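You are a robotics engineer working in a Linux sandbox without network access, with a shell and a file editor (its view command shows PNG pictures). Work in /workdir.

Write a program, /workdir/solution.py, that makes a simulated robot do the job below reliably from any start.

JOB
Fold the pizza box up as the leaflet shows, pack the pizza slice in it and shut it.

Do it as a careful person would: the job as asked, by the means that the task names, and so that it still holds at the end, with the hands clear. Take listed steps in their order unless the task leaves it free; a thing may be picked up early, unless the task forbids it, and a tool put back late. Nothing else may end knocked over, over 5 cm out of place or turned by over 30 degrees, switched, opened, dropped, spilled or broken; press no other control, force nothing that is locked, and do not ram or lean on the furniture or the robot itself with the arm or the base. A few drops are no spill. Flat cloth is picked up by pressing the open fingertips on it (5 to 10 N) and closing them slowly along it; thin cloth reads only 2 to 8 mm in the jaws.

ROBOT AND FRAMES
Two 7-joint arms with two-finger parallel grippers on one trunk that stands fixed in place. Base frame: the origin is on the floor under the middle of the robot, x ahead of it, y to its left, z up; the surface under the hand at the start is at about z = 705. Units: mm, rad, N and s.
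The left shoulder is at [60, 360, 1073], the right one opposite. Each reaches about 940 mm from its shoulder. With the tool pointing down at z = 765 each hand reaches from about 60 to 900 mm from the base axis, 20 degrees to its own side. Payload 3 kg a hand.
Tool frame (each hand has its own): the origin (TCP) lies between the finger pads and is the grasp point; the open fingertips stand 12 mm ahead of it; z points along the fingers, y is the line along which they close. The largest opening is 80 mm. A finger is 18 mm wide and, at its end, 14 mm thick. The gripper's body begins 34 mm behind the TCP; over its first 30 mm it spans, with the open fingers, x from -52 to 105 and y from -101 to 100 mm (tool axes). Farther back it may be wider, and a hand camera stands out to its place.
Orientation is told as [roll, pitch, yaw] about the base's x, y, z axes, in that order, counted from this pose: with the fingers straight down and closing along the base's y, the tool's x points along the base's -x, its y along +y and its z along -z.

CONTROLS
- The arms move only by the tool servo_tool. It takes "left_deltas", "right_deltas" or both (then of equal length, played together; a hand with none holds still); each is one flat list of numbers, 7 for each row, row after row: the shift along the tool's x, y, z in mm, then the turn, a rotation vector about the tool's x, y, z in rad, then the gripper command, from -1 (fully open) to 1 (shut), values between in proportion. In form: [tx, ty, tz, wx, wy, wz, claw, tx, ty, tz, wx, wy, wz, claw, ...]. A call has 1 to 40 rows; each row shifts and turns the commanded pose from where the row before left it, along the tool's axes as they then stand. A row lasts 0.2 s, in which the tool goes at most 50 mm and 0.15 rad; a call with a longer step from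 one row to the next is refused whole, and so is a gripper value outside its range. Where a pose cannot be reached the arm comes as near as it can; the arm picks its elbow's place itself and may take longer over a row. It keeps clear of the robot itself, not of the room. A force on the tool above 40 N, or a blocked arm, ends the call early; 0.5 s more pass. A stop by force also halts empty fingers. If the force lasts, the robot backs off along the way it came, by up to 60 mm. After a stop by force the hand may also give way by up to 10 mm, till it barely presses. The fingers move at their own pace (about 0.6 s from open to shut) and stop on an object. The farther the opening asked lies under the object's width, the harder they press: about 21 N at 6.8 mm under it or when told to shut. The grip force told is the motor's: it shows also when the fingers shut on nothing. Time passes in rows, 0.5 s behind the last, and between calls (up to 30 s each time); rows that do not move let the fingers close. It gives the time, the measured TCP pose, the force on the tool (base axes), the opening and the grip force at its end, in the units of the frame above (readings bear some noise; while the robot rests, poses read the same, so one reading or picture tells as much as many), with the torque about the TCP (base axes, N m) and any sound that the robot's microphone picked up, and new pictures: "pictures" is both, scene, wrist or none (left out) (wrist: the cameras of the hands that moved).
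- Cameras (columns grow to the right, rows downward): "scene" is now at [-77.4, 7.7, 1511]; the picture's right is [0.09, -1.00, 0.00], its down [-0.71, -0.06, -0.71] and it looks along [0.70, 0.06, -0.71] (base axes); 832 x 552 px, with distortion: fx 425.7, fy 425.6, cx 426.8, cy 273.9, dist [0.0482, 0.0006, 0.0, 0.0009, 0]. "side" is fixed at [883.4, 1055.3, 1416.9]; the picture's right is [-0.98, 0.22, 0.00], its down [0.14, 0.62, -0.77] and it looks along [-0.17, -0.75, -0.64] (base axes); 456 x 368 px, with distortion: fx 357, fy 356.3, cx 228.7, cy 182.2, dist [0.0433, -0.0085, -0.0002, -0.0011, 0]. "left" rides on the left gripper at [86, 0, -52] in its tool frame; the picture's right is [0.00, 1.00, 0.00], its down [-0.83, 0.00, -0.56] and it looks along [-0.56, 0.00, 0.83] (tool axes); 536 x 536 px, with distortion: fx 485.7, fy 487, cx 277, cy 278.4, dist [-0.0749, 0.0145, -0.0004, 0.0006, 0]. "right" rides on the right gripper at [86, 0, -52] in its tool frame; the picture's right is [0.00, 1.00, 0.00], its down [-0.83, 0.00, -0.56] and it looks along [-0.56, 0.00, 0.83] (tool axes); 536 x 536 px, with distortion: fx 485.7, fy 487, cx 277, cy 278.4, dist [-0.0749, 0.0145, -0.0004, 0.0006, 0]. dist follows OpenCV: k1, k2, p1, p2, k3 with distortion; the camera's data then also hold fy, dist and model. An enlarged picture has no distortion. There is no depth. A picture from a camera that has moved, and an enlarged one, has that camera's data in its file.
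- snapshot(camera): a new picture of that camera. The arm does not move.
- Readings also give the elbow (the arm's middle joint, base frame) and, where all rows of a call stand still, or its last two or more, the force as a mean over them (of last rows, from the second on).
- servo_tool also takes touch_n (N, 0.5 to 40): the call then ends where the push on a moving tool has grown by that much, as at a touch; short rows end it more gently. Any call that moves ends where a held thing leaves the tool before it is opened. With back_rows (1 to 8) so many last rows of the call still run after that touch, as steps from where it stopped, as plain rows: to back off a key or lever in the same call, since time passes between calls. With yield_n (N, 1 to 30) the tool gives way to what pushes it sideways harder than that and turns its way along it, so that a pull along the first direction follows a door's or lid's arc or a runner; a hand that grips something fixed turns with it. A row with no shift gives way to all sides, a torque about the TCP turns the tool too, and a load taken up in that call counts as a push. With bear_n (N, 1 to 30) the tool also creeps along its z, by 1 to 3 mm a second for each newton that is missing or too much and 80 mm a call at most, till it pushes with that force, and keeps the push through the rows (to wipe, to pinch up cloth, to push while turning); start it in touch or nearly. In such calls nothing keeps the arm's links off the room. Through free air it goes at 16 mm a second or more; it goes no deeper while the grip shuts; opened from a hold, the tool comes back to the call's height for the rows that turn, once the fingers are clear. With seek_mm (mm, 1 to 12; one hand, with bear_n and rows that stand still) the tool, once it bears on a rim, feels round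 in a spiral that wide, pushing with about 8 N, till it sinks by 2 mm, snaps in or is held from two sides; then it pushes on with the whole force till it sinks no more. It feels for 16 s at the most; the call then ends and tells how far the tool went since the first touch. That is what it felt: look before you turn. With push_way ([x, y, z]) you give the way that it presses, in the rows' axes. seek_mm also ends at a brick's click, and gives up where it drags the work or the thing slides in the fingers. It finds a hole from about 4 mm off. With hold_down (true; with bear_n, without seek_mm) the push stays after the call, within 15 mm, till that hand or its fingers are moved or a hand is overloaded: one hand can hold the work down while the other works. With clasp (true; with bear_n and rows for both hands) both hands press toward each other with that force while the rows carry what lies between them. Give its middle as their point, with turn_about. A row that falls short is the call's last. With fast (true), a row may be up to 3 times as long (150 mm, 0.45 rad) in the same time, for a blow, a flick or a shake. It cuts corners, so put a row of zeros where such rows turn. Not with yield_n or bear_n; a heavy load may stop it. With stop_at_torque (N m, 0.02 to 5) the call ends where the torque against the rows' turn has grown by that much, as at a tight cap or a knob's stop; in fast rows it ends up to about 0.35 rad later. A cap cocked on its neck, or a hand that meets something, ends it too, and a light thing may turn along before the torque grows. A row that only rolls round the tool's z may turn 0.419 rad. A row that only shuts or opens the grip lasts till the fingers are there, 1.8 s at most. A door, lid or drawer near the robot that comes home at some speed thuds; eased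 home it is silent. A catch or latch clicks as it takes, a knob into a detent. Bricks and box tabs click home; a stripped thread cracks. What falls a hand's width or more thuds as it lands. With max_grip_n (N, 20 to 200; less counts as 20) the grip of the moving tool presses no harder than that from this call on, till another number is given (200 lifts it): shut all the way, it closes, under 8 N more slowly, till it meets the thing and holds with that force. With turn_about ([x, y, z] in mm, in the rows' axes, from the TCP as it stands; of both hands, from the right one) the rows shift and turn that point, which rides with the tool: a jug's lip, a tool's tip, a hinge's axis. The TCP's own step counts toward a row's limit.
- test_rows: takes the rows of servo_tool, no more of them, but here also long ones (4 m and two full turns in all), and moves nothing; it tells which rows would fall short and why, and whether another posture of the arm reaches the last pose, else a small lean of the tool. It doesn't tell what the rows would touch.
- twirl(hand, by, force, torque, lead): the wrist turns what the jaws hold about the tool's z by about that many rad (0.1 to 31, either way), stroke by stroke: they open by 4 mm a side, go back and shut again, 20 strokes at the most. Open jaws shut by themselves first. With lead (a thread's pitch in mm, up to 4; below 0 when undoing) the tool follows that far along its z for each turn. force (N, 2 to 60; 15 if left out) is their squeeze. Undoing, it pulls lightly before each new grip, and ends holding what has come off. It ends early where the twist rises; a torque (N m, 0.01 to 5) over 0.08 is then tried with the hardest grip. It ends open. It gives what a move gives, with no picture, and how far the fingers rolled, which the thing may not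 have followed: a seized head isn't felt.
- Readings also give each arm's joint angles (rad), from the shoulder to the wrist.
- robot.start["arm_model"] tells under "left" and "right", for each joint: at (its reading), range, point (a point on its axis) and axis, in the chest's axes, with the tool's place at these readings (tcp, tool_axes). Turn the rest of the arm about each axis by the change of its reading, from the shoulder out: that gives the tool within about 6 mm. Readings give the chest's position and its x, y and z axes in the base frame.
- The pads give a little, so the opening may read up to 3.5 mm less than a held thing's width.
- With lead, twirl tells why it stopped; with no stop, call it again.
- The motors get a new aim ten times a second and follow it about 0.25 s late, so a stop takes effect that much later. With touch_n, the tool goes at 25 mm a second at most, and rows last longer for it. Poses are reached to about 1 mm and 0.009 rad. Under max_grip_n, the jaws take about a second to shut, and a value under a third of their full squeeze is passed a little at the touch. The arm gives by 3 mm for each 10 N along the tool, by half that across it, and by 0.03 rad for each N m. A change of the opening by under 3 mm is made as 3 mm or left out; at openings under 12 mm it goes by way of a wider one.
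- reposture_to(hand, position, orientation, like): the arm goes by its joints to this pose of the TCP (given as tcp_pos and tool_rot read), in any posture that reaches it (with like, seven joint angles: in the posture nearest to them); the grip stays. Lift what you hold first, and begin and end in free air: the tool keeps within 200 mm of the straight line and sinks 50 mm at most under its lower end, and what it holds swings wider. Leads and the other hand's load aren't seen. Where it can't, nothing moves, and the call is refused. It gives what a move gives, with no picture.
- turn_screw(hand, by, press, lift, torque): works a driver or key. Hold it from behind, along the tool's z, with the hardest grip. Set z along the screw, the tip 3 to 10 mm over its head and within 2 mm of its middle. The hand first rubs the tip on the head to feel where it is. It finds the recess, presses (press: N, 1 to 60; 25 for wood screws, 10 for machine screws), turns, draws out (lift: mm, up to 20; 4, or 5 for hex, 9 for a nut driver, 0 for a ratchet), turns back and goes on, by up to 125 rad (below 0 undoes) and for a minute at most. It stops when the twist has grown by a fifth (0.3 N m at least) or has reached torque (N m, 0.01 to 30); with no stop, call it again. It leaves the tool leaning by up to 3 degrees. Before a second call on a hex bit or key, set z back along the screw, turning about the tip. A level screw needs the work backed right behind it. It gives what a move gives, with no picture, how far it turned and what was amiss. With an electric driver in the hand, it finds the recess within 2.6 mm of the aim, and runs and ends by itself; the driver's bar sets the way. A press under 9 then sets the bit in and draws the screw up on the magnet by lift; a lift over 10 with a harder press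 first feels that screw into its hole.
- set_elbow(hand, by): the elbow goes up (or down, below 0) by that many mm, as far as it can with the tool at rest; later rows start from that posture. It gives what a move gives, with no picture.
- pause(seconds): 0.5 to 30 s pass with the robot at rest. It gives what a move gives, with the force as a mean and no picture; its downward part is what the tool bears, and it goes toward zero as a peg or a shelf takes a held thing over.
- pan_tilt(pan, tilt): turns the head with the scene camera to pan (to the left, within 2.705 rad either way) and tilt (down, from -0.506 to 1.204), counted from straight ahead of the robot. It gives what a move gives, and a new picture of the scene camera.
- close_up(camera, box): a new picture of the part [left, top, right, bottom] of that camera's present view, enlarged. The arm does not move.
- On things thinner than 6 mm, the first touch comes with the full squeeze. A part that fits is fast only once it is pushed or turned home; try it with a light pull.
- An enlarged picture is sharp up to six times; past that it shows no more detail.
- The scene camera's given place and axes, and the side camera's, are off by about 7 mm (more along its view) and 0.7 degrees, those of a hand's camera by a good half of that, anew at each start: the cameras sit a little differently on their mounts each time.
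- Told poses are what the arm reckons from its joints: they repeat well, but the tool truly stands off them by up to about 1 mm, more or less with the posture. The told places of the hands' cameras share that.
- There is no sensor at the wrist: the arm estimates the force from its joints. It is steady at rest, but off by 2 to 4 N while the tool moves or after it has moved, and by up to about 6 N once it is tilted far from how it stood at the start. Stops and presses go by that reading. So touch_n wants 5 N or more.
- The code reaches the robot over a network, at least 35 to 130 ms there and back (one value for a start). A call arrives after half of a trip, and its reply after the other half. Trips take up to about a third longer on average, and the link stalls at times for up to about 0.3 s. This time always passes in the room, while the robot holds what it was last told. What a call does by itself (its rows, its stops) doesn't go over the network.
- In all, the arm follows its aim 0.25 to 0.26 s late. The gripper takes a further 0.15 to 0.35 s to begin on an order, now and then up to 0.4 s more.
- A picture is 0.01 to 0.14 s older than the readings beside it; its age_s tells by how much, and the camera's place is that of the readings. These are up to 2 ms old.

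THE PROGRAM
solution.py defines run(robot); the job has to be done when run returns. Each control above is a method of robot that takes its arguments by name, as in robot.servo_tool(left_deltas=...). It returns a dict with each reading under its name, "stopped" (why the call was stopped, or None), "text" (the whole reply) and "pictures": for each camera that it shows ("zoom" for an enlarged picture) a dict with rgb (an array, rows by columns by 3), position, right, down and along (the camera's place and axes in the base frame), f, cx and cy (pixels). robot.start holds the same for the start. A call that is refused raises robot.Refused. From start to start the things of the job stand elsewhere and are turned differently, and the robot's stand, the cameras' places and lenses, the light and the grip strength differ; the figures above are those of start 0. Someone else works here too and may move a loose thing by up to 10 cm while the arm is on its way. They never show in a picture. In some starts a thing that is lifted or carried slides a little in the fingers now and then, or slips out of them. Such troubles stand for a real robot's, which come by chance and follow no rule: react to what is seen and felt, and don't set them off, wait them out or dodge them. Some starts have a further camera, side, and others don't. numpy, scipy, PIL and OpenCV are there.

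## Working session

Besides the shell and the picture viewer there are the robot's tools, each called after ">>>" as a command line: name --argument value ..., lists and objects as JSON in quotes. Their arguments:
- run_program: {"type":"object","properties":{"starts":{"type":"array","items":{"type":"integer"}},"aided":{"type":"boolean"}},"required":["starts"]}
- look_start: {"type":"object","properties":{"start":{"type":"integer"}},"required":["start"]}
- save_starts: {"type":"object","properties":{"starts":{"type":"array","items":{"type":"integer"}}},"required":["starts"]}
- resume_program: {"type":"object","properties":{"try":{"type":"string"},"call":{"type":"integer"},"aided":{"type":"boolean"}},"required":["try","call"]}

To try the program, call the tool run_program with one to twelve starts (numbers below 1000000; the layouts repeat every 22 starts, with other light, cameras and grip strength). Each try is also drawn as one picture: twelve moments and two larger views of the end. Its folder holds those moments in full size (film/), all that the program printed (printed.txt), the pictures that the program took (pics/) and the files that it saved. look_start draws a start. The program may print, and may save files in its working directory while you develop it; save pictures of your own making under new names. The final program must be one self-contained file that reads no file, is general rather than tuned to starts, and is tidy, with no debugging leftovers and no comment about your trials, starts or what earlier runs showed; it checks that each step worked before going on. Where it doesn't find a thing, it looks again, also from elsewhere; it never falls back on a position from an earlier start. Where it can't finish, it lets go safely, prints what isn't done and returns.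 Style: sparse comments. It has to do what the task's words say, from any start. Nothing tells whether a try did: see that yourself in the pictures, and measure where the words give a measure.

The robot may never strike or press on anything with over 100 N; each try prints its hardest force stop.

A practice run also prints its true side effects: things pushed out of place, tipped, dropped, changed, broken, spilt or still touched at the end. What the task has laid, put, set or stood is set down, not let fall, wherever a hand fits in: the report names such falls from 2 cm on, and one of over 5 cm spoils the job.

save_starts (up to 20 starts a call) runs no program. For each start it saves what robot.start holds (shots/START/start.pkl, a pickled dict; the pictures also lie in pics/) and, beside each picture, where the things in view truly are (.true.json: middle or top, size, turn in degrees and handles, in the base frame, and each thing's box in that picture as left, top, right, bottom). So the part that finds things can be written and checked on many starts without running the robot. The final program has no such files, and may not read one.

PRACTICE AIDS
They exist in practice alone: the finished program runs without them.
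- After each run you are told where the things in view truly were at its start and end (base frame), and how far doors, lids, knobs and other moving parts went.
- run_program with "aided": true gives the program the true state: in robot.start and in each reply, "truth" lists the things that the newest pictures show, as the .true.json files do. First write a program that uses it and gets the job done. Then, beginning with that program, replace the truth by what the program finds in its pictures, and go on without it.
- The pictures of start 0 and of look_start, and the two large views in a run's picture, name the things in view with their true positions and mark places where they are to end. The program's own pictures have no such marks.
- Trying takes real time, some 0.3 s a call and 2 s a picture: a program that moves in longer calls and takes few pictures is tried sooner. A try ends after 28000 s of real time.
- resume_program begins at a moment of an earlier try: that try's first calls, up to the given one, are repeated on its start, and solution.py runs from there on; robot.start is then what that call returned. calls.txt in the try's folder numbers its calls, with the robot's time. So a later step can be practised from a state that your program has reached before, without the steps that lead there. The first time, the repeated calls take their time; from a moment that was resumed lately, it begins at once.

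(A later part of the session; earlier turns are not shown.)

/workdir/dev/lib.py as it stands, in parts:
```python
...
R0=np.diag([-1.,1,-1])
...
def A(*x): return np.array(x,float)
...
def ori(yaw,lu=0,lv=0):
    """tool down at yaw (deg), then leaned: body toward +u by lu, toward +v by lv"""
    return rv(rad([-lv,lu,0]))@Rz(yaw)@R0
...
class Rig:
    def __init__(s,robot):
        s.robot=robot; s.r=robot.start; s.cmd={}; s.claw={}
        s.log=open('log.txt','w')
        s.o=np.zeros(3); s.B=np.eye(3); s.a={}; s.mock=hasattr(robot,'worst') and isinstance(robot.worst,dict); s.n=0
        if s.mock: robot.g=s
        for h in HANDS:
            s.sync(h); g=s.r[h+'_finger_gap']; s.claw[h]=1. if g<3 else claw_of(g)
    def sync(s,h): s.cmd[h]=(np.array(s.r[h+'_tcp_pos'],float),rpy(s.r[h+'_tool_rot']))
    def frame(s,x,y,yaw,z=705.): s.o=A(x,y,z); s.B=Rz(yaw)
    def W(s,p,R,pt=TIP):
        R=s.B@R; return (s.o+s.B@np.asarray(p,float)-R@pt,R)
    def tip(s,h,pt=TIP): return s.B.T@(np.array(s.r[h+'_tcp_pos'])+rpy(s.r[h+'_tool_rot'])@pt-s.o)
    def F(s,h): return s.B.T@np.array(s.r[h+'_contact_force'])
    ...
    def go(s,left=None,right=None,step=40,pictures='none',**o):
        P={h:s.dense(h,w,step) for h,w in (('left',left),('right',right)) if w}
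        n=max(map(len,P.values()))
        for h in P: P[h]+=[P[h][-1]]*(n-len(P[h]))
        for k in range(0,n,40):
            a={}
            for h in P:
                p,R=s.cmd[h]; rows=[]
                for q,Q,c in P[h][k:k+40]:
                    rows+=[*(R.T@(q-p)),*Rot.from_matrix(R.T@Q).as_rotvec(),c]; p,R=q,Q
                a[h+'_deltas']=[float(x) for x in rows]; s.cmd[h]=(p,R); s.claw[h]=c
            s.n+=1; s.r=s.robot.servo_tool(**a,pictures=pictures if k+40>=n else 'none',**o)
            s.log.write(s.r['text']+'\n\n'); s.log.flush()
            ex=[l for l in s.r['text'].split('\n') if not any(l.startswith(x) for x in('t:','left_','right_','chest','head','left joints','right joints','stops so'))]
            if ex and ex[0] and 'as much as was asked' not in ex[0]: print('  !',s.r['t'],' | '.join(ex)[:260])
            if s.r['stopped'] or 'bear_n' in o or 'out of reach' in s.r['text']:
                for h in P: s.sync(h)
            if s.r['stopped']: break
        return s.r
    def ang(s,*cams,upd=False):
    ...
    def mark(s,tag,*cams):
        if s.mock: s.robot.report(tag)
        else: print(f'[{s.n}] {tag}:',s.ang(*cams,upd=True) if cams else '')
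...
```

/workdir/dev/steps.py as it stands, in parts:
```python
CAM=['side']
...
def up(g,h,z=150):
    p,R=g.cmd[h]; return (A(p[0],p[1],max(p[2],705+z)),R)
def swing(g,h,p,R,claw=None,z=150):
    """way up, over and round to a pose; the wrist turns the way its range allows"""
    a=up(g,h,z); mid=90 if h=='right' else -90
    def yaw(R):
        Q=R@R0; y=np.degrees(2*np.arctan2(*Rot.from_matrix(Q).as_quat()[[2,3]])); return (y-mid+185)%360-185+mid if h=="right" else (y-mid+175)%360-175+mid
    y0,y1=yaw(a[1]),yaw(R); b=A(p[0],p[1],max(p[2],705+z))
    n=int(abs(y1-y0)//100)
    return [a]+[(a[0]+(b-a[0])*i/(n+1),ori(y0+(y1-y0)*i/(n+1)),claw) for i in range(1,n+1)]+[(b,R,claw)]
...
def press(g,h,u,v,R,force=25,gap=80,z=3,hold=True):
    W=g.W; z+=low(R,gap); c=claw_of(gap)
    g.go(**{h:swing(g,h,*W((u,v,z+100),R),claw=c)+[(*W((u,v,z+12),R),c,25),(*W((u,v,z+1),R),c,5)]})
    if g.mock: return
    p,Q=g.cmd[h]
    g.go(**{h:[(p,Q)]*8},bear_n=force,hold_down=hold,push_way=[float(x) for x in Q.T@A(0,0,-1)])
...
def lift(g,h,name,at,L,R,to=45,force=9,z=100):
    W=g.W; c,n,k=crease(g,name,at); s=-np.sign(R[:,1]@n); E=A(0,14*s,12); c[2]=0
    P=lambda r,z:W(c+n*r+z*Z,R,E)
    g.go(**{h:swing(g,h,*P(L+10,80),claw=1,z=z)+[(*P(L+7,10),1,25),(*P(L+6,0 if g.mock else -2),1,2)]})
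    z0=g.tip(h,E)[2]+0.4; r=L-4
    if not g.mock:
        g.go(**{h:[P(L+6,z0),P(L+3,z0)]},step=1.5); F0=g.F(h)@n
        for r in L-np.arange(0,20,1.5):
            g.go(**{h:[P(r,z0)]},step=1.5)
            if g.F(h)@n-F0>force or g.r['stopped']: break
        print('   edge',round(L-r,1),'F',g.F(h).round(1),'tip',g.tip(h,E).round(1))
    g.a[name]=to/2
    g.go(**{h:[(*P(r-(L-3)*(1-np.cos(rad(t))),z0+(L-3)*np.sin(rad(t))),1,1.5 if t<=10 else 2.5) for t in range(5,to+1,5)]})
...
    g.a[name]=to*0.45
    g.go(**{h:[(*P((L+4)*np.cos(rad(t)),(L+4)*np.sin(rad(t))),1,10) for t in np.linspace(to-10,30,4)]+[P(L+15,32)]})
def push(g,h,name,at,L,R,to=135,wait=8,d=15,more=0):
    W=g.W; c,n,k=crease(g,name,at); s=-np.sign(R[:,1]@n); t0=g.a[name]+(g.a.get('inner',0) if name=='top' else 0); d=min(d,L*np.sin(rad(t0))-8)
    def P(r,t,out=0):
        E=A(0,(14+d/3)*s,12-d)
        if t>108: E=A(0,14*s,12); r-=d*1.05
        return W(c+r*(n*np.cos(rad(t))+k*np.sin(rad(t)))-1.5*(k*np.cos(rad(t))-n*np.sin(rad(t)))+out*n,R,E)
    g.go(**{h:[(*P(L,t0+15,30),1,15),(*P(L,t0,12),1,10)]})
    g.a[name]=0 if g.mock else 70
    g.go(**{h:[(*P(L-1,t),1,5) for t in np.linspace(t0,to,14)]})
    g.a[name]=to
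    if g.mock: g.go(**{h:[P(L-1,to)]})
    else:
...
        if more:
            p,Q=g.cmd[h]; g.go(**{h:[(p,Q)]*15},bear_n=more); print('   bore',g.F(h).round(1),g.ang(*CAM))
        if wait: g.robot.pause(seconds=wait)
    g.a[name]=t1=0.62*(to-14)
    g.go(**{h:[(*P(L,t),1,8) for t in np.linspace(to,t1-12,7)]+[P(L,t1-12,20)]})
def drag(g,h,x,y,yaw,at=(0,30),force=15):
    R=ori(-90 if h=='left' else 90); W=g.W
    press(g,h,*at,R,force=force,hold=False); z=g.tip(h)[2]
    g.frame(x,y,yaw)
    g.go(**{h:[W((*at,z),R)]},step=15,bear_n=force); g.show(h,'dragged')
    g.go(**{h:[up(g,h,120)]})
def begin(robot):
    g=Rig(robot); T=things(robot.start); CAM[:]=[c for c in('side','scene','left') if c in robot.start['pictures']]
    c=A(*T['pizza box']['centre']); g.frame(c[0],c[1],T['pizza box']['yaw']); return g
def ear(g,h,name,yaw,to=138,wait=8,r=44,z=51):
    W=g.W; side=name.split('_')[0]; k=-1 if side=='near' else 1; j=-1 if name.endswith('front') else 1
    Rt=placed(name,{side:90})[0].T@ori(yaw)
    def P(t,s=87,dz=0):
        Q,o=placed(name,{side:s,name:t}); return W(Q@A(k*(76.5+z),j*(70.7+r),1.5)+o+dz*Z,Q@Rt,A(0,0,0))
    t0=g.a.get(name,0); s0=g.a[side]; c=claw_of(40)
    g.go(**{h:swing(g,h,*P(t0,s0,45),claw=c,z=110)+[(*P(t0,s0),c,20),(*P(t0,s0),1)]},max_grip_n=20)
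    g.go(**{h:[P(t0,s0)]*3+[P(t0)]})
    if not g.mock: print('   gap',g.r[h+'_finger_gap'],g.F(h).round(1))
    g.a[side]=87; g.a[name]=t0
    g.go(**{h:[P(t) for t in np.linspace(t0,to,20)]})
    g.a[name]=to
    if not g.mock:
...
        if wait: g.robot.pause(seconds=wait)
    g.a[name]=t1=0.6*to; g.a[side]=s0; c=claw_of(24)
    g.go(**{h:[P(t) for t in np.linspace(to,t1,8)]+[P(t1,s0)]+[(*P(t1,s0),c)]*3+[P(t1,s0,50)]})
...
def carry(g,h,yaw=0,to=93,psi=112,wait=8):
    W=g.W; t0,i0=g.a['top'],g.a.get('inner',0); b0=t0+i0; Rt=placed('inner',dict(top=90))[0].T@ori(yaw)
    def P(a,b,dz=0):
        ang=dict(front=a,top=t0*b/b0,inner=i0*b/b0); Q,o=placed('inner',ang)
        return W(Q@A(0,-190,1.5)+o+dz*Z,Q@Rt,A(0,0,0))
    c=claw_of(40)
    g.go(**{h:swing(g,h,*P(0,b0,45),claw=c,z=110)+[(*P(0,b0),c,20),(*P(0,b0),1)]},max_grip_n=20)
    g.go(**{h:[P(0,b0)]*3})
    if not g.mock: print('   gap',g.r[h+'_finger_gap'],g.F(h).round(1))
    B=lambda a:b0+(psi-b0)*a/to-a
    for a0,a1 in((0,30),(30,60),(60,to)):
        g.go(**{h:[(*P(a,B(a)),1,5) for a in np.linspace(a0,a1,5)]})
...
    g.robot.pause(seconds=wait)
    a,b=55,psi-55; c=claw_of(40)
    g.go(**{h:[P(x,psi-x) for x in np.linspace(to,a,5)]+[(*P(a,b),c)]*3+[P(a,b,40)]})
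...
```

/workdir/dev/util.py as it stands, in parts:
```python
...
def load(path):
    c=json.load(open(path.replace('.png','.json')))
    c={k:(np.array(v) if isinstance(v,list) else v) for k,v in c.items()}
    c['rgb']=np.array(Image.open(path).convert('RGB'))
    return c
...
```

```bash
cd /workdir
python3 - <<'E'
s=open('/workdir/dev/steps.py').read()
s=s.replace("def drag(g,h,x,y,yaw,at=(0,30),force=15):\n    R=ori(-90 if h=='left' else 90)","def drag(g,h,x,y,yaw,at=(0,30),force=15,lean=0):\n    R=ori(-90 if h=='left' else 90,0,lean)")
s=s.replace("def P(t,s=87,dz=0)","def P(t,s=89,dz=0)").replace("g.a[side]=87;","g.a[side]=89;")
s=s.replace("        print('   pushed F',g.F(h).round(1),g.ang(*CAM))\n","").replace("    if not g.mock: print('   lifted F',g.F(h).round(1),g.ang(*CAM))\n","").replace("        print('   turned F',g.F(h).round(1),g.ang(*CAM))\n","").replace("        if not g.mock: print('   carried',a1,g.F(h).round(1),g.ang(*CAM))\n","")
s=s.replace("[c for c in('side','scene','left') if c in robot.start['pictures']]","[c for c in('side','scene') if c in robot.start['pictures']]")
open('/workdir/dev/steps.py','w').write(s)
E
cat > dev/e11.py <<'E'
def run(robot):
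    g=begin(robot); h='right'
    drag(g,'left',625,235,0,lean=22); g.mark('drag',*CAM)
    g.go(left=swing(g,'left',*g.W((-100,100,200),ori(-90))))
    press(g,'right',0,-168,ori(90,0,-22),25); g.mark('hold',*CAM)
    for name,k in(('near',1),('far',-1)):
        lift(g,'left',name,-35,59.3,ori(-90,5*k,2),to=65); g.mark('lift',*CAM)
        if g.a[name]<15: return
        push(g,'left',name,-35,59.3,ori(-90,0,2),135,6,more=24); g.mark('push',*CAM)
    press(g,'right',0,-168,ori(90,0,-12),12)
    for n,y in(('far_back',-90),('near_back',90)):
        ear(g,'left',n,y); g.mark(n,*CAM)
    press(g,'left',0,120,ori(-90,0,22),12); g.mark('hold',*CAM)
    for n in('near_front','far_front'):
        ear(g,'right',n,90,to=145); g.mark(n,*CAM)
    press(g,'left',0,120,ori(-90,0,22),25)
    lift(g,h,'top',0,61,ori(0,0,5),to=70); g.mark('lift',*CAM)
    push(g,h,'top',0,61,ori(0),to=140); g.mark('push',*CAM)
    carry(g,h); g.mark('carry',*CAM)
E
dev/mk steps e11; python3 dev/mock.py 0
```

```text
dragged l tip [ 0. 30.  7.] F [0. 0. 0.]
drag           lbox=14(cam/lid) ltab=17
hold           **plate=3 rtab=17
lift           lbox=10(body/near) **plate=3 rtab=17
push           lbox=18(body/near) **plate=3 rtab=17
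lift           arms=29(8-15) lbox=10(body/far) **plate=3 rtab=17
push           lbox=18(body/far) **plate=3 rtab=17
far_back       **arms=-12(8-15) lbox=18(body/far_back) plate=19 rbox=23(body/far_front)
near_back      lbox=18(body/near_back) llim=23(q6) plate=19 rbox=23(body/near_front)
hold           lbox=14(cam/lid) ltab=17 plate=19 rbox=24(body/far_front)
near_front     arms=24(rhand-8) lbox=14(cam/lid) ltab=17 rbox=18(body/near_front)
far_front      arms=22(8-15) lbox=14(cam/lid) ltab=17 rbox=18(body/far_front) **rerr=-41 rlim=15(q2) **rreach=0
lift           lbox=14(cam/lid) ltab=17 plate=17 rbox=4(body/inner) **rerr=-28 **rhop=-19 rlim=20(q2) **rreach=0
push           lbox=14(cam/lid) ltab=17 plate=25 rbox=9(body/inner)
carry          **arms=10(7-11) lbox=14(cam/lid) ltab=17 rbox=23(body/inner) **rerr=-26 rlim=22(q2) **rreach=0
t 193.19999999999993
```

```bash
cd /workdir
sed -i "s/drag(g,'left',625,235,0,lean=22)/drag(g,'left',560,190,0,lean=22)/; s/ori(90,0,-22),25/ori(90,0,-15),25/" dev/e11.py; dev/mk steps e11; python3 dev/mock.py 0
```

```text
dragged l tip [ 0. 30.  7.] F [0. 0. 0.]
drag           lbox=14(cam/lid) ltab=17
hold           llim=20(q4)
lift           arms=26(15-8) lbox=10(body/near) llim=18(q4)
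push           arms=33(15-8) lbox=18(body/near) llim=20(q4)
lift           arms=26(15-8) lbox=10(body/far) llim=20(q4)
push           lbox=18(body/far)
far_back       **arms=8(8-15) lbox=18(body/far_back) rbox=23(body/far_front)
near_back      lbox=18(body/near_back) llim=13(q6) rbox=23(body/near_front)
hold           lbox=14(cam/lid) llim=21(q4) ltab=17 rbox=24(body/far_front)
near_front     arms=23(rhand-8) lbox=14(cam/lid) ltab=17 rbox=18(body/near_front)
far_front      **arms=11(8-8) lbox=14(cam/lid) ltab=17 rbox=18(body/far_front) rreach=22
lift           lbox=14(cam/lid) ltab=17 rbox=4(body/inner)
push           lbox=14(cam/lid) ltab=17 rbox=9(body/inner)
carry          **arms=-10(8-12) lbox=14(cam/lid) ltab=17 rbox=23(body/inner)
t 193.79999999999993
```

>>> run_program --starts '[0]' --aided true

```text
start 0: the program crashed; ended at 199 s after 86 calls; force stops 3, the hardest at 46 N; side effects: none; picture: runs/029_start0/film.png
truly, at the start (base frame, mm): pizza box middle [685.0, 222.0, 706.0], turned 1.0 degrees; pizza slice middle [682.0, -125.0, 726.0], turned -88.0 degrees; pizza box inside top [685.0, 224.0, 708.0], turned 1.0 degrees; pizza box left back ear middle [578.0, 321.0, 706.0], turned to 0.0 degrees (shut 90.0, open 0.0); pizza box left lid wing middle [588.0, 426.0, 706.0], turned to 0.0 degrees (shut 90.0, open 0.0); pizza box left side middle [579.0, 221.0, 706.0], turned to -0.0 degrees (shut 90.0, open 0.0); pizza box back wall middle [684.0, 326.0, 706.0], turned to -0.0 degrees (shut 90.0, open 0.0); pizza box lid middle [682.0, 424.0, 706.0], turned to 0.0 degrees (shut 90.0, open 0.0); pizza box left front ear middle [581.0, 120.0, 706.0], turned to -0.0 degrees (shut 90.0, open 0.0); pizza box lid flap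 middle [681.0, 518.0, 706.0], turned to 0.0 degrees (shut 90.0, open 0.0); pizza plate middle [687.0, -125.0, 714.0], turned -88.0 degrees; pizza box right back ear middle [790.0, 324.0, 706.0], turned to 0.0 degrees (shut 90.0, open 0.0); pizza box front wall middle [687.0, 118.0, 706.0], turned to -0.0 degrees (shut 90.0, open 0.0); pizza box right lid wing middle [776.0, 429.0, 706.0], turned to 0.0 degrees (shut 90.0, open 0.0); pizza box inner wall middle [688.0, 53.0, 706.0], turned to -0.0 degrees (shut 90.0, open 0.0); pizza box right side middle [791.0, 224.0, 706.0], turned to -0.0 degrees (shut 90.0, open 0.0)
truly, at the end (base frame, mm): pizza box middle [592.0, 212.0, 706.0], turned 17.0 degrees; pizza slice middle [682.0, -125.0, 726.0], turned -88.0 degrees; pizza box inside top [592.0, 214.0, 708.0], turned 17.0 degrees; pizza box left back ear middle [486.0, 284.0, 736.0], turned to 0.4 degrees (shut 90.0, open 0.0); pizza box right front ear middle [703.0, 143.0, 736.0], turned to -15.3 degrees (shut 90.0, open 0.0); pizza box back wall middle [562.0, 311.0, 707.0], turned to 0.2 degrees (shut 90.0, open 0.0); pizza box right side middle [666.0, 235.0, 736.0], turned to 88.6 degrees (shut 90.0, open 0.0); pizza box left side middle [515.0, 189.0, 736.0], turned to 82.3 degrees (shut 90.0, open 0.0); pizza box front wall middle [623.0, 113.0, 707.0], turned to 0.1 degrees (shut 90.0, open 0.0); pizza box left lid wing middle [442.0, 381.0, 707.0], turned to 0.0 degrees (shut 90.0, open 0.0); pizza box wall top middle [633.0, 82.0, 707.0], turned to -0.1 degrees (shut 90.0, open 0.0); pizza box left front ear middle [565.0, 119.0, 739.0], turned to 69.0 degrees (shut 90.0, open 0.0); pizza box right back ear middle [616.0, 298.0, 737.0], turned to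 81.1 degrees (shut 90.0, open 0.0); pizza box lid middle [533.0, 406.0, 707.0], turned to -0.3 degrees (shut 90.0, open 0.0); pizza box inner wall middle [642.0, 51.0, 707.0], turned to 0.2 degrees (shut 90.0, open 0.0); pizza box right lid wing middle [622.0, 437.0, 707.0], turned to 0.1 degrees (shut 90.0, open 0.0)
truly, parts that move: pizza box left back ear turns from 90 (shut) to 0 (open) degrees: 0 at the start, -27.4 to 6.2 on the way, 0.4 at the end; pizza box left lid wing turns from 90 (shut) to 0 (open) degrees: 0 at the start, 0 to 0 on the way, 0 at the end; pizza box left side turns from 90 (shut) to 0 (open) degrees: -0 at the start, -0.1 to 147.9 on the way, 82.3 at the end; pizza box back wall turns from 90 (shut) to 0 (open) degrees: -0 at the start, -0.8 to 2.1 on the way, 0.2 at the end; pizza box lid turns from 90 (shut) to 0 (open) degrees: 0 at the start, -0.3 to 1.4 on the way, -0.3 at the end; pizza box left front ear turns from 90 (shut) to 0 (open) degrees: -0 at the start, -27.1 to 124 on the way, 69 at the end; pizza box lid flap turns from 90 (shut) to 0 (open) degrees: 0 at the start, 0 to 0 on the way, 0 at the end; pizza box right back ear turns from 90 (shut) to 0 (open) degrees: 0 at the start, -35.9 to 137.7 on the way, 81.1 at the end
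 approached as far as the arm can: row 1 (row 1: joint 7 at its end (1 is at the shoulder); short by 5.0 mm and 0.122 rad)
[63] near_back: front=-3 near=90 near_back=6 @593,199,6 tilt1
  ! 156.5 left hand out of reach, approached as far as the arm can: row 1 (row 1: joint 7 at its end (1 is at the shoulder); short by 31.0 mm and 0.0 rad)
[67] hold: near=88 near_back=0 @593,199,6 tilt1
   gap 2.9 [-1.9 -1.1  0.2]
  ! 171.8 stopped in row 37 (right hand): the force on the tool passed its limit at 46 N (the readings are from after the stop) (hand on the other arm); the commanded pose is now the measured one
  ! 181.8 stopped in row 5 (right hand): the force on the tool passed its limit at 43 N (the readings are from after the stop) (hand on the other arm); the commanded pose is now the measured one
[73] near_front: near=86 near_front=124 @587,208,20 tilt3
  ! 185.9 right hand out of reach, approached as far as the arm can: row 17 (row 17: the arm is stretched; short by 7.0 mm and 0.07 rad)
  ! 187.3 right hand out of reach, approached as far as the arm can: row 1 (row 1: the arm is stretched; short by 26.0 mm and 0.087 rad)
   gap 0.0 [-1.2  0.8 -1.5]
  ! 188.1 right hand out of reach, approached as far as the arm can: row 1 (row 1: the arm is stretched; short by 25.0 mm and 0.07 rad)
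  ! 199.4 right hand out of reach, approached as far as the arm can: row 11 (row 11: the arm is stretched; short by 5.0 mm and 0.122 rad)
Traceback (most recent call last):
  File "solution.py", line 237, in run
    ear(g,'right',n,90,to=145); g.mark(n,*CAM)
    ~~~^^^^^^^^^^^^^^^^^^^^^^^
  File "solution.py", line 189, in ear
    g.go(**{h:[P(t) for t in np.linspace(to,t1,8)]+[P(t1,s0)]+[(*P(t1,s0),c)]*3+[P(t1,s0,50)]})
    ~~~~^^^^^^^^^^^^^^^^^^^^^^^^^^^^^^^^^^^^^^^^^^^^^^^^^^^^^^^^^^^^^^^^^^^^^^^^^^^^^^^^^^^^^^^
  File "solution.py", line 51, in go
    s.n+=1; s.r=s.robot.servo_tool(**a,pictures=pictures if k+40>=n else 'none',**o)
                ~~~~~~~~~~~~~~~~~~^^^^^^^^^^^^^^^^^^^^^^^^^^^^^^^^^^^^^^^^^^^^^^^^^^
Refused: row 1 steps farther than a row can; nothing moved
```

```bash
cd /workdir; head -32 runs/029_start0/printed.txt | cut -c1-260; python3 - <<'E'
import re
L=open('runs/029_start0/log.txt').read().split('\n\n')
for i,t in enumerate(L):
    m=re.search(r'left_joint angles: (.*)',t); k=re.search(r't: (.*)',t)
    if m and i%3==0: print(i,k.group(1),m.group(1),re.search(r'right_joint angles: (.*)',t).group(1))
E
```

```text
dragged l tip [ 3.3 32.5  6.9] F [ 6.7  1.5 12.6]
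[4] drag:  @599,199,3
[9] hold:  @600,200,3
   edge 13.5 F [-9.4  3.2  5.4] tip [-130.   -35.3  -13.2]
[25] lift: near=28 @609,200,2
   bore [ 4.3  3.7 22.7] near=145 near_back=-18 near_front=-18 @611,200,1
[33] push: near=87 near_back=-11 near_front=-11 @611,200,1
   edge 0.0 F [ 7.6  0.9 25.7] tip [137.2 -36.4   0.5]
[40] lift: far=19 @602,200,3
   bore [-1.   4.7 22.2] far=147 far_back=-24 far_front=-24 @597,200,5
[48] push: far=89 far_back=-16 far_front=-15 @597,200,5
  ! 103.3 stopped in row 12 (right hand): the force on the tool passed its limit at 40 N (the readings are from after the stop); the commanded pose is now the measured one
   gap 2.9 [2.4 1.9 0. ]
[56] far_back: far_back=82 @595,199,5
   gap 2.9 [ 1.8 -0.5  0.4]
  ! 145.8 left hand out of reach, approached as far as the arm can: row 6 (row 6: joint 7 at its end (1 is at the shoulder); short by 3.0 mm and 0.07 rad)
  ! 155.2 left hand out of reach, approached as far as the arm can: row 1 (row 1: joint 7 at its end (1 is at the shoulder); short by 5.0 mm and 0.122 rad)
[63] near_back: front=-3 near=90 near_back=6 @593,199,6 tilt1
  ! 156.5 left hand out of reach, approached as far as the arm can: row 1 (row 1: joint 7 at its end (1 is at the shoulder); short by 31.0 mm and 0.0 rad)
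[67] hold: near=88 near_back=0 @593,199,6 tilt1
   gap 2.9 [-1.9 -1.1  0.2]
  ! 171.8 stopped in row 37 (right hand): the force on the tool passed its limit at 46 N (the readings are from after the stop) (hand on the other arm); the commanded pose is now the measured one
  ! 181.8 stopped in row 5 (right hand): the force on the tool passed its limit at 43 N (the readings are from after the stop) (hand on the other arm); the commanded pose is now the measured one
[73] near_front: near=86 near_front=124 @587,208,20 tilt3
  ! 185.9 right hand out of reach, approached as far as the arm can: row 17 (row 17: the arm is stretched; short by 7.0 mm and 0.07 rad)
  ! 187.3 right hand out of reach, approached as far as the arm can: row 1 (row 1: the arm is stretched; short by 26.0 mm and 0.087 rad)
   gap 0.0 [-1.2  0.8 -1.5]
  ! 188.1 right hand out of reach, approached as far as the arm can: row 1 (row 1: the arm is stretched; short by 25.0 mm and 0.07 rad)
  ! 199.4 right hand out of reach, approached as far as the arm can: row 11 (row 11: the arm is stretched; short by 5.0 mm and 0.122 rad)
Traceback (most recent call last):
0 5.0 [-0.159, 0.859, 0.286, 1.824, 0.358, 0.489, -1.84] [0.529, -0.061, 0.084, 2.227, 0.007, 0.977, 0.609]
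3 10.6 [-0.328, 0.426, 0.529, 2.358, 0.473, 0.386, -1.855] [0.529, -0.061, 0.084, 2.227, 0.007, 0.977, 0.609]
6 19.5 [-0.25, -0.051, 0.408, 2.602, 0.044, 0.586, -1.395] [0.323, 0.925, 0.283, 1.726, 0.028, 0.401, -1.168]
9 26.3 [0.155, 0.613, 0.222, 2.445, -0.328, 0.171, -0.848] [0.323, 0.925, 0.283, 1.726, 0.028, 0.401, -1.168]
12 28.6 [0.148, 0.616, 0.225, 2.433, -0.328, 0.18, -0.853] [0.323, 0.925, 0.283, 1.726, 0.028, 0.401, -1.166]
15 30.9 [0.145, 0.618, 0.227, 2.426, -0.326, 0.187, -0.859] [0.321, 0.927, 0.283, 1.724, 0.03, 0.4, -1.166]
18 33.2 [0.14, 0.621, 0.229, 2.417, -0.328, 0.194, -0.864] [0.323, 0.929, 0.281, 1.721, 0.03, 0.4, -1.161]
21 43.1 [0.248, 0.541, 0.136, 2.517, -0.398, 0.086, -0.78] [0.323, 0.932, 0.281, 1.716, 0.031, 0.4, -1.157]
24 63.4 [0.143, 0.489, 0.225, 2.498, -0.375, 0.182, -0.838] [0.323, 0.932, 0.281, 1.714, 0.03, 0.401, -1.159]
27 70.6 [0.073, 1.068, 0.237, 1.395, -0.33, 0.634, -1.114] [0.321, 0.934, 0.283, 1.712, 0.03, 0.401, -1.161]
30 80.0 [0.056, 1.114, 0.26, 1.288, -0.286, 0.766, -1.134] [0.316, 0.932, 0.288, 1.716, 0.021, 0.41, -1.183]
33 100.3 [0.038, 0.977, 0.274, 1.47, -0.29, 0.73, -1.105] [0.316, 0.93, 0.288, 1.717, 0.021, 0.408, -1.182]
36 109.0 [-0.218, 0.775, 0.281, 1.873, -0.367, 0.571, -1.461] [0.346, 0.927, 0.264, 1.702, -0.045, 0.445, -1.112]
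39 132.7 [0.192, 0.529, -0.042, 2.115, 0.045, 0.522, 0.065] [0.344, 0.929, 0.265, 1.702, -0.049, 0.445, -1.114]
42 144.1 [-0.695, 0.614, 0.635, 2.438, -1.14, 0.389, -3.478] [0.342, 0.929, 0.267, 1.702, -0.051, 0.445, -1.112]
45 156.5 [-1.215, 1.141, 1.14, 2.372, -1.569, 0.972, -3.648] [0.344, 0.929, 0.264, 1.7, -0.047, 0.443, -1.103]
48 163.9 [-1.178, 1.168, 1.077, 2.339, -1.609, 0.935, -3.636] [0.642, 0.761, 0.117, 1.85, -0.187, 0.527, -0.593]
51 185.9 [-1.194, 1.121, 1.058, 2.447, -1.808, 0.836, -3.644] [0.571, 1.412, 0.33, 0.442, -0.319, 1.326, -1.658]
54 199.4 [-1.194, 1.121, 1.058, 2.447, -1.808, 0.836, -3.644] [0.696, 1.388, 0.005, 0.536, 0.002, 1.227, -0.356]
```

View /workdir/runs/029_start0/film.png

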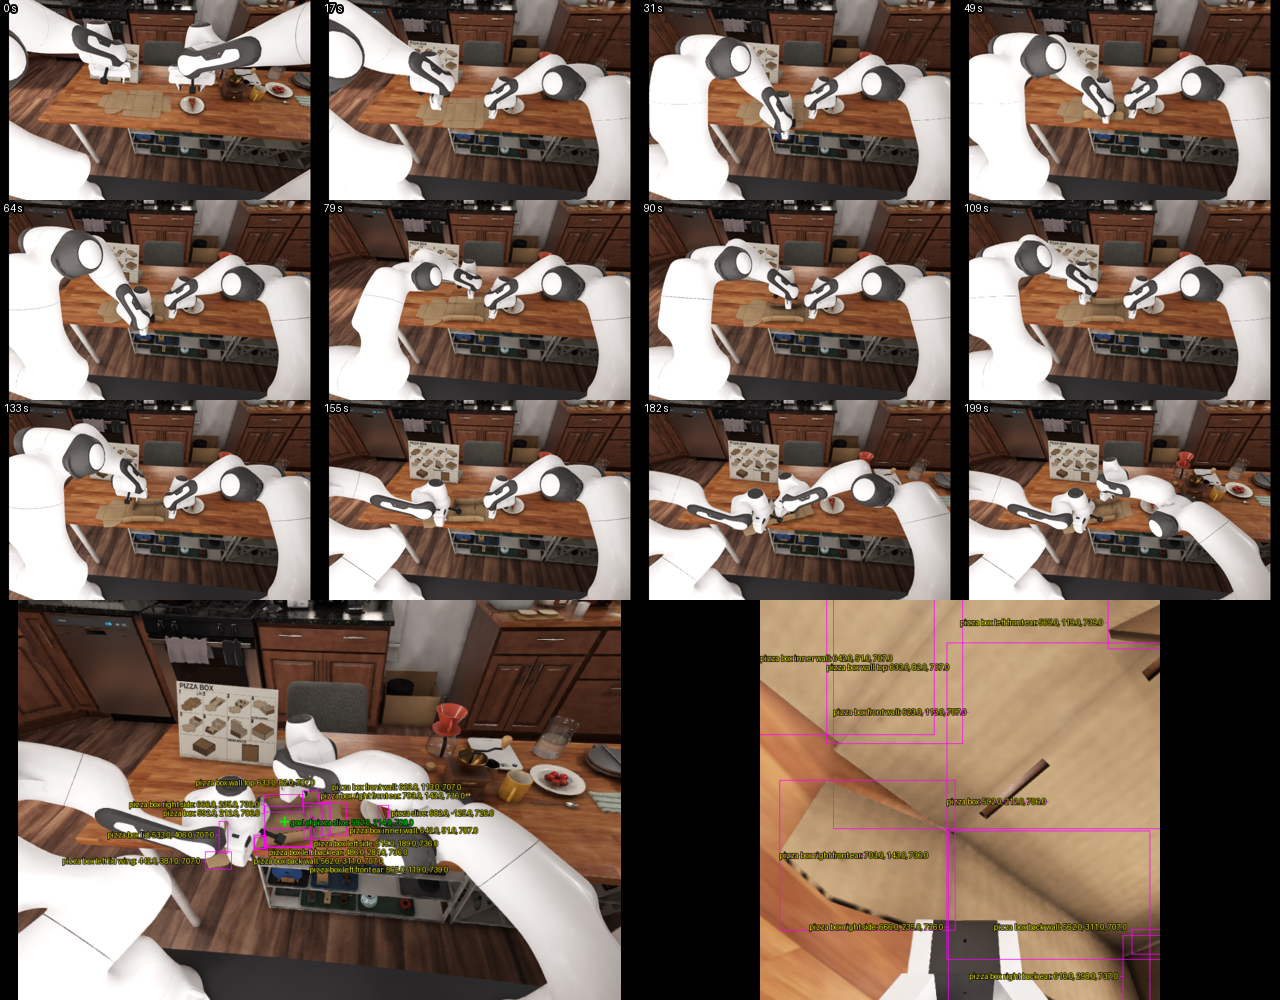

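```bash
cd /workdir; python3 - <<'E'
import re,pickle
L=open('runs/029_start0/log.txt').read().split('\n\n')
for i in list(range(0,4))+list(range(8,13))+list(range(25,30)):
    t=L[i]; f=lambda k:re.search(k+r': (.*)',t).group(1)
    print(i,f('t'),f('left_tcp_pos'),f('left_tool_rot'),f('left_contact_force'),f('left_elbow'))
print(L[2])
s=pickle.load(open('shots/0/start.pkl','rb')); print(s['arm_model']['left'],s['arm_model']['right']['range'])
E
```

```text
0 5.0 [685.0, 256.9, 723.4] [0.0, -0.382, -1.55] [0.5, -1.8, -0.1] [351.0, 383.1, 1220.0]
1 7.1 [685.2, 256.9, 722.6] [0.001, -0.38, -1.552] [-3.3, -1.9, 14.7] [351.0, 383.0, 1219.2]
2 9.5 [563.3, 227.0, 723.0] [0.003, -0.384, -1.574] [6.7, 1.5, 12.6] [322.0, 393.1, 1266.1]
3 10.6 [559.1, 225.8, 818.6] [0.004, -0.387, -1.572] [1.2, -0.9, -0.4] [257.9, 384.1, 1332.0]
8 25.4 [446.3, 155.7, 705.2] [-0.087, -0.04, -1.513] [0.6, -0.2, 0.1] [300.8, 303.0, 1286.0]
9 26.3 [449.5, 155.8, 704.8] [-0.087, -0.04, -1.513] [0.0, -0.7, 0.4] [302.0, 304.0, 1284.9]
10 27.1 [451.0, 156.1, 705.3] [-0.087, -0.04, -1.513] [-0.6, -0.5, -0.6] [302.0, 304.0, 1284.9]
11 27.9 [452.3, 155.9, 704.9] [-0.087, -0.04, -1.513] [-0.3, -0.1, 0.0] [302.0, 305.0, 1285.0]
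12 28.6 [453.9, 156.2, 705.4] [-0.087, -0.04, -1.513] [-1.7, -0.1, 1.0] [303.1, 305.0, 1284.9]
25 68.3 [761.8, 166.7, 718.3] [0.063, -0.026, -1.555] [-9.7, 4.7, 34.6] [373.9, 317.0, 1152.1]
26 69.7 [761.7, 166.7, 718.5] [0.07, -0.028, -1.555] [-1.9, 3.4, 29.1] [374.1, 316.9, 1153.1]
27 70.6 [761.5, 166.7, 718.6] [0.079, -0.03, -1.557] [7.6, 1.1, 25.7] [373.0, 318.2, 1155.0]
28 77.2 [730.2, 170.4, 762.6] [0.084, -0.032, -1.551] [15.1, 6.6, 12.3] [354.0, 325.9, 1211.1]
29 78.7 [769.5, 166.6, 733.2] [0.065, -0.033, -1.557] [-0.2, -0.8, -0.2] [372.9, 319.1, 1156.9]
t: 9.5
left_tcp_pos: [563.3, 227.0, 723.0]
left_tool_rot: [0.003, -0.384, -1.574]
left_contact_force: [6.7, 1.5, 12.6]
left_wrist_torque: [-0.03, 0.57, 0.04]
left_finger_gap: 78.8
left_gripper_force: 0.0
left_joint angles: [-0.264, 0.705, 0.456, 2.257, 0.449, 0.216, -1.923]
left_elbow: [322.0, 393.1, 1266.1]
right_tcp_pos: [480.5, -62.9, 1039.4]
right_tool_rot: [0.0, 0.002, 0.0]
right_contact_force: [0.4, 0.2, -0.3]
right_wrist_torque: [-0.06, 0.07, 0.07]
right_finger_gap: 80.0
right_gripper_force: 0.0
right_joint angles: [0.529, -0.061, 0.084, 2.227, 0.007, 0.977, 0.609]
right_elbow: [111.0, -322.0, 1393.2]
left joints allow a turn about the tool's z of: [2.793, -4.538]
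chest position: [-0.2, 0.1, 1073.0]
chest axes: [[1.0, 0.0, 0.0001], [0.0, 1.0, 0.0], [-0.0001, 0.0, 1.0]]
head pan, tilt: [0.089, 0.789]
{'at': [-0.00646, -0.13073, 0.07191, 2.37749, 0.01169, 0.89396, 0.05794], 'range': [[-2.86234, 2.86234], [-1.72788, 1.72788], [-2.86234, 2.86234], [0.10472, 3.03687], [-2.86234, 2.86234], [-0.57596, 3.12414], [-3.64774, 2.07694]], 'point': [[60.0, 360.0, 0.0], [60.0, 360.0, 0.0], [18.8, 359.7, 313.3], [100.5, 354.3, 324.0], [450.9, 333.2, 148.0], [450.9, 333.2, 148.0], [538.8, 328.1, 41.1]], 'axis': [[0.0, 0.0, -1.0], [-0.0064, 1.0, 0.0], [0.1303, 0.0008, -0.9915], [0.0649, 0.9978, 0.0094], [-0.7786, 0.0448, 0.6259], [0.0576, 0.9983, 0.0003], [-0.0005, -0.0002, 1.0]], 'slides': [False, False, False, False, False, False, False], 'tcp': [538.9, 328.2, -58.9], 'tool_axes': [[-1.0, -0.0002, -0.0005], [-0.0002, 1.0, 0.0002], [0.0005, 0.0002, -1.0]]} [[-2.86234, 2.86234], [-1.72788, 1.72788], [-2.86234, 2.86234], [0.10472, 3.03687], [-2.86234, 2.86234], [-0.57596, 3.12414], [-3.64774, 2.07694]]
```

```bash
cd /workdir
python3 - <<'E'
s=open('/workdir/dev/steps.py').read()
a=s.index('def swing'); b=s.index('def low')
s=s[:a]+'''SHOULDER={'left':A(60,360,1073),'right':A(60,-360,1073)}
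def wound(h,p,R):
    az=np.degrees(np.arctan2(*(p-SHOULDER[h])[1::-1])); lo=az-(225 if h=='left' else 135)
    return (np.degrees(2*np.arctan2(*Rot.from_matrix(R@R0).as_quat()[2:]))-lo)%360+lo
def swing(g,h,p,R,claw=None,z=150):
    """up, over and round to above a pose; the wrist turns the way its range allows"""
    if h in g.dirty:
        g.go(**{h:[(g.cmd[h][0]+25*Z,g.cmd[h][1],None,13),up(g,h,z)]}); g.sync(h)
    a=up(g,h,z); y0,y1=wound(h,*a),wound(h,p,R); b=A(p[0],p[1],max(p[2],705+z))
    n=int(abs(y1-y0)//100)
    g.go(**{h:[a]+[(a[0]+(b-a[0])*i/(n+1),ori(y0+(y1-y0)*i/(n+1)),claw) for i in range(1,n+1)]+[(b,R,claw)]})
    if h in g.dirty: g.sync(h); g.dirty.discard(h)
    return [(b,R,claw)]
'''+s[b:]
open('/workdir/dev/steps.py','w').write(s)
s=open('/workdir/dev/lib.py').read()
s=s.replace("s.cmd={}; s.claw={}","s.cmd={}; s.claw={}; s.dirty=set()")
s=s.replace("                for h in P: s.sync(h)\n            if s.r['stopped']: break","                for h in P: s.sync(h); s.dirty.add(h)\n            if s.r['stopped'] or 'out of reach' in s.r['text']: break")
open('/workdir/dev/lib.py','w').write(s)
E
cat > dev/e12.py <<'E'
def run(robot):
    g=begin(robot); h='left'; W=g.W
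    for i,(lean,gap,f,st,du,dv,dy) in enumerate([(0,80,15,15,-60,0,0),(0,80,15,4,50,0,0),(0,80,6,15,-60,0,0),(0,80,28,15,50,0,0),(0,80,15,15,0,-40,0),(0,80,15,45,-50,0,0),(-30,80,15,15,50,0,0),(-30,80,15,15,0,40,0),(0,0,15,15,-50,0,0),(0,80,15,3,0,0,20),(0,80,6,3,0,0,-20),(-30,80,15,3,0,0,15)]):
        R=ori(-90,0,lean); o,B=g.o.copy(),g.B.copy(); y=np.degrees(np.arctan2(B[1,0],B[0,0]))
        press(g,h,0,0,R,force=f,gap=gap,hold=False); z=g.tip(h)[2]
        q=o+B@A(du,dv,0); g.frame(q[0],q[1],y+dy); p,Q=W((0,0,z),R)
        g.go(left=[(p,Q)],step=st,bear_n=f,push_way=[float(x) for x in Q.T@A(0,0,-1)]); F=g.F(h)
        g.go(left=swing(g,h,*W((0,150,150),R))); g.ang(*CAM,upd=True)
        print((lean,gap,f,st),(du,dv,dy),'->',(B.T@(g.o-o))[:2].round(0),round(np.degrees(np.arctan2(g.B[1,0],g.B[0,0]))-y,1),F.round(1))
E
dev/mk steps e12
```

```text
(no output)
```

>>> run_program --starts '[0]' --aided true

```text
start 0: the program ran to its end; ended at 143 s after 108 calls; force stops 1, the hardest at 40 N; side effects: none; picture: runs/030_start0/film.png
truly, at the start (base frame, mm): pizza box middle [685.0, 222.0, 706.0], turned 1.0 degrees; pizza slice middle [682.0, -125.0, 726.0], turned -88.0 degrees; pizza box inside top [685.0, 224.0, 708.0], turned 1.0 degrees; pizza box left back ear middle [578.0, 321.0, 706.0], turned to 0.0 degrees (shut 90.0, open 0.0); pizza box left lid wing middle [588.0, 426.0, 706.0], turned to 0.0 degrees (shut 90.0, open 0.0); pizza box left side middle [579.0, 221.0, 706.0], turned to -0.0 degrees (shut 90.0, open 0.0); pizza box back wall middle [684.0, 326.0, 706.0], turned to -0.0 degrees (shut 90.0, open 0.0); pizza box lid middle [682.0, 424.0, 706.0], turned to 0.0 degrees (shut 90.0, open 0.0); pizza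 box left front ear middle [581.0, 120.0, 706.0], turned to -0.0 degrees (shut 90.0, open 0.0); pizza box lid flap middle [681.0, 518.0, 706.0], turned to 0.0 degrees (shut 90.0, open 0.0); pizza plate middle [687.0, -125.0, 714.0], turned -88.0 degrees; pizza box right back ear middle [790.0, 324.0, 706.0], turned to 0.0 degrees (shut 90.0, open 0.0); pizza box front wall middle [687.0, 118.0, 706.0], turned to -0.0 degrees (shut 90.0, open 0.0); pizza box right lid wing middle [776.0, 429.0, 706.0], turned to 0.0 degrees (shut 90.0, open 0.0); pizza box inner wall middle [688.0, 53.0, 706.0], turned to -0.0 degrees (shut 90.0, open 0.0); pizza box right side middle [791.0, 224.0, 706.0], turned to -0.0 degrees (shut 90.0, open 0.0)
truly, at the end (base frame, mm): pizza box middle [592.0, 203.0, 707.0], turned -7.0 degrees; pizza slice middle [682.0, -125.0, 726.0], turned -88.0 degrees; pizza box inside top [592.0, 205.0, 708.0], turned -7.0 degrees; pizza box back wall middle [604.0, 306.0, 707.0], turned to -0.0 degrees (shut 90.0, open 0.0); pizza box lid middle [615.0, 404.0, 706.0], turned to -0.0 degrees (shut 90.0, open 0.0); pizza box left back ear middle [498.0, 315.0, 707.0], turned to 0.1 degrees (shut 90.0, open 0.0); pizza box left lid wing middle [522.0, 418.0, 707.0], turned to 0.0 degrees (shut 90.0, open 0.0); pizza box right lid wing middle [709.0, 397.0, 707.0], turned to 0.0 degrees (shut 90.0, open 0.0); pizza box right back ear middle [709.0, 291.0, 707.0], turned to 0.1 degrees (shut 90.0, open 0.0); pizza box left side middle [486.0, 215.0, 707.0], turned to 0.1 degrees (shut 90.0, open 0.0); pizza box lid flap middle [626.0, 497.0, 707.0], turned to 0.0 degrees (shut 90.0, open 0.0); pizza box right side middle [697.0, 191.0, 707.0], turned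 to 0.0 degrees (shut 90.0, open 0.0); pizza box front wall middle [580.0, 100.0, 707.0], turned to 0.0 degrees (shut 90.0, open 0.0); pizza box left front ear middle [475.0, 116.0, 707.0], turned to 0.0 degrees (shut 90.0, open 0.0); pizza box right front ear middle [686.0, 92.0, 707.0], turned to 0.1 degrees (shut 90.0, open 0.0); pizza box wall top middle [576.0, 68.0, 707.0], turned to -0.0 degrees (shut 90.0, open 0.0)
truly, parts that move: pizza box left back ear turns from 90 (shut) to 0 (open) degrees: 0 at the start, 0 to 0.1 on the way, 0.1 at the end; pizza box left lid wing turns from 90 (shut) to 0 (open) degrees: 0 at the start, 0 to 0 on the way, 0 at the end; pizza box left side turns from 90 (shut) to 0 (open) degrees: -0 at the start, -0 to 0.1 on the way, 0.1 at the end; pizza box back wall turns from 90 (shut) to 0 (open) degrees: -0 at the start, -0 to -0 on the way, -0 at the end; pizza box lid turns from 90 (shut) to 0 (open) degrees: 0 at the start, 0 to 0 on the way, -0 at the end; pizza box left front ear turns from 90 (shut) to 0 (open) degrees: -0 at the start, -0 to -0 on the way, 0 at the end; pizza box lid flap turns from 90 (shut) to 0 (open) degrees: 0 at the start, 0 to 0 on the way, 0 at the end; pizza box right back ear turns from 90 (shut) to 0 (open) degrees: 0 at the start, 0 to 0.1 on the way, 0.1 at the end
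(0, 80, 15, 15) (-60, 0, 0) -> [-46.  -2.] -2.8 [ 6.9  0.2 13.9]
(0, 80, 15, 4) (50, 0, 0) -> [33. -3.] 0.2 [-7.  -0.8 17.7]
(0, 80, 6, 15) (-60, 0, 0) -> [-41.  -5.] -3.9 [ 3.  -0.6  5.8]
  ! 45.2 stopped in row 2 (left hand): the force on the tool passed its limit at 40 N (the readings are from after the stop); the commanded pose is now the measured one
(0, 80, 28, 15) (50, 0, 0) -> [ 7. -1.] 0.2 [-0.8  0.   5.2]
(0, 80, 15, 15) (0, -40, 0) -> [  1. -32.] 0.0 [-1.3  5.4 14.6]
(0, 80, 15, 45) (-50, 0, 0) -> [-37.  -4.] -1.7 [ 5.8  0.4 13.6]
(-30, 80, 15, 15) (50, 0, 0) -> [33. -1.] 2.2 [-5.8 -0.4 15.3]
(-30, 80, 15, 15) (0, 40, 0) -> [ 1. 30.] -0.5 [-0.6 -4.3 10.1]
(0, 0, 15, 15) (-50, 0, 0) -> [-45.  -1.] -3.0 [ 7.1 -0.1 15.6]
(0, 80, 15, 3) (0, 0, 20) -> [ 1. -1.] 2.1 [ 2.5 -2.9  8.8]
(0, 80, 6, 3) (0, 0, -20) -> [-0.  0.] -1.4 [ 0.4 -0.5  5.7]
(-30, 80, 15, 3) (0, 0, 15) -> [ 1. -2.] 1.1 [-2.   2.3 15.1]
```

```bash
cd /workdir
cat >> dev/steps.py <<'E'
def yaw_of(g): return np.degrees(np.arctan2(g.B[1,0],g.B[0,0]))
def slide(g,x,y,yaw,force=8):
    W=g.W; spot={'left':((0,215),ori(-90)),'right':((-45,-100),ori(0,-15))}
    for h,(at,R) in spot.items(): press(g,h,*at,R,force=force,gap=0,hold=False)
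    z={h:g.tip(h)[2] for h in spot}; a=A(*g.o[:2],yaw_of(g)); d=(A(x,y,yaw)-a)*(1 if g.mock else 1.08); way={h:[] for h in spot}
    n=int(max(np.hypot(*d[:2])+4*abs(d[2]),12)//12)
    for i in range(1,n+1):
        g.frame(*(a+d*i/n))
        for h,(at,R) in spot.items(): way[h].append(W((*at,z[h]),R))
    g.go(**way,bear_n=force)
    for h in spot: swing(g,h,*g.cmd[h])
E
python3 - <<'E'
s=open('/workdir/dev/e11.py').read()
s=s.replace("    drag(g,'left',560,190,0,lean=22); g.mark('drag',*CAM)\n","    for t in((600,210,-20),(565,185,0),(565,185,0)):\n        slide(g,*t); g.mark('slide',*CAM)\n")
s=s.replace("    g.go(left=swing(g,'left',*g.W((-100,100,200),ori(-90))))","    swing(g,'left',*g.W((-100,100,200),ori(-90)))")
s=s.replace("press(g,'left',0,120,ori(-90,0,22),12)","press(g,'left',0,155,ori(-90,0,20),12)").replace("press(g,'left',0,120,ori(-90,0,22),25)","press(g,'left',0,155,ori(-90,0,20),22)").replace("press(g,'right',0,-168,ori(90,0,-12),12)","press(g,'right',0,-182,ori(90,0,-18),12)")
open('/workdir/dev/e11.py','w').write(s)
E
dev/mk steps e11; python3 dev/mock.py 0
```

```text
slide          
slide          
slide          
hold           llim=21(q4) plate=24
lift           lbox=10(body/near) llim=19(q4) plate=24
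push           lbox=18(body/near) llim=21(q4) plate=24
lift           arms=29(8-15) lbox=10(body/far) llim=21(q4) plate=24
push           arms=35(8-15) lbox=18(body/far) plate=24
far_back       **arms=12(8-15) lbox=18(body/far_back) plate=21 rtab=24
near_back      lbox=18(body/near_back) llim=13(q6) plate=21 rtab=24
hold           lbox=18(cam/lid) llim=22(q4) ltab=21 plate=21 rtab=24
near_front     lbox=18(cam/lid) ltab=21 rbox=18(body/near_front)
far_front      lbox=18(cam/lid) ltab=21 rbox=18(body/far_front) rlim=24(q7) rreach=20
lift           lbox=18(cam/lid) ltab=21 rbox=4(body/inner)
push           lbox=18(cam/lid) ltab=21 rbox=9(body/inner)
carry          **arms=5(7-11) lbox=18(cam/lid) ltab=21 rbox=23(body/inner)
t 241.59999999999997
```

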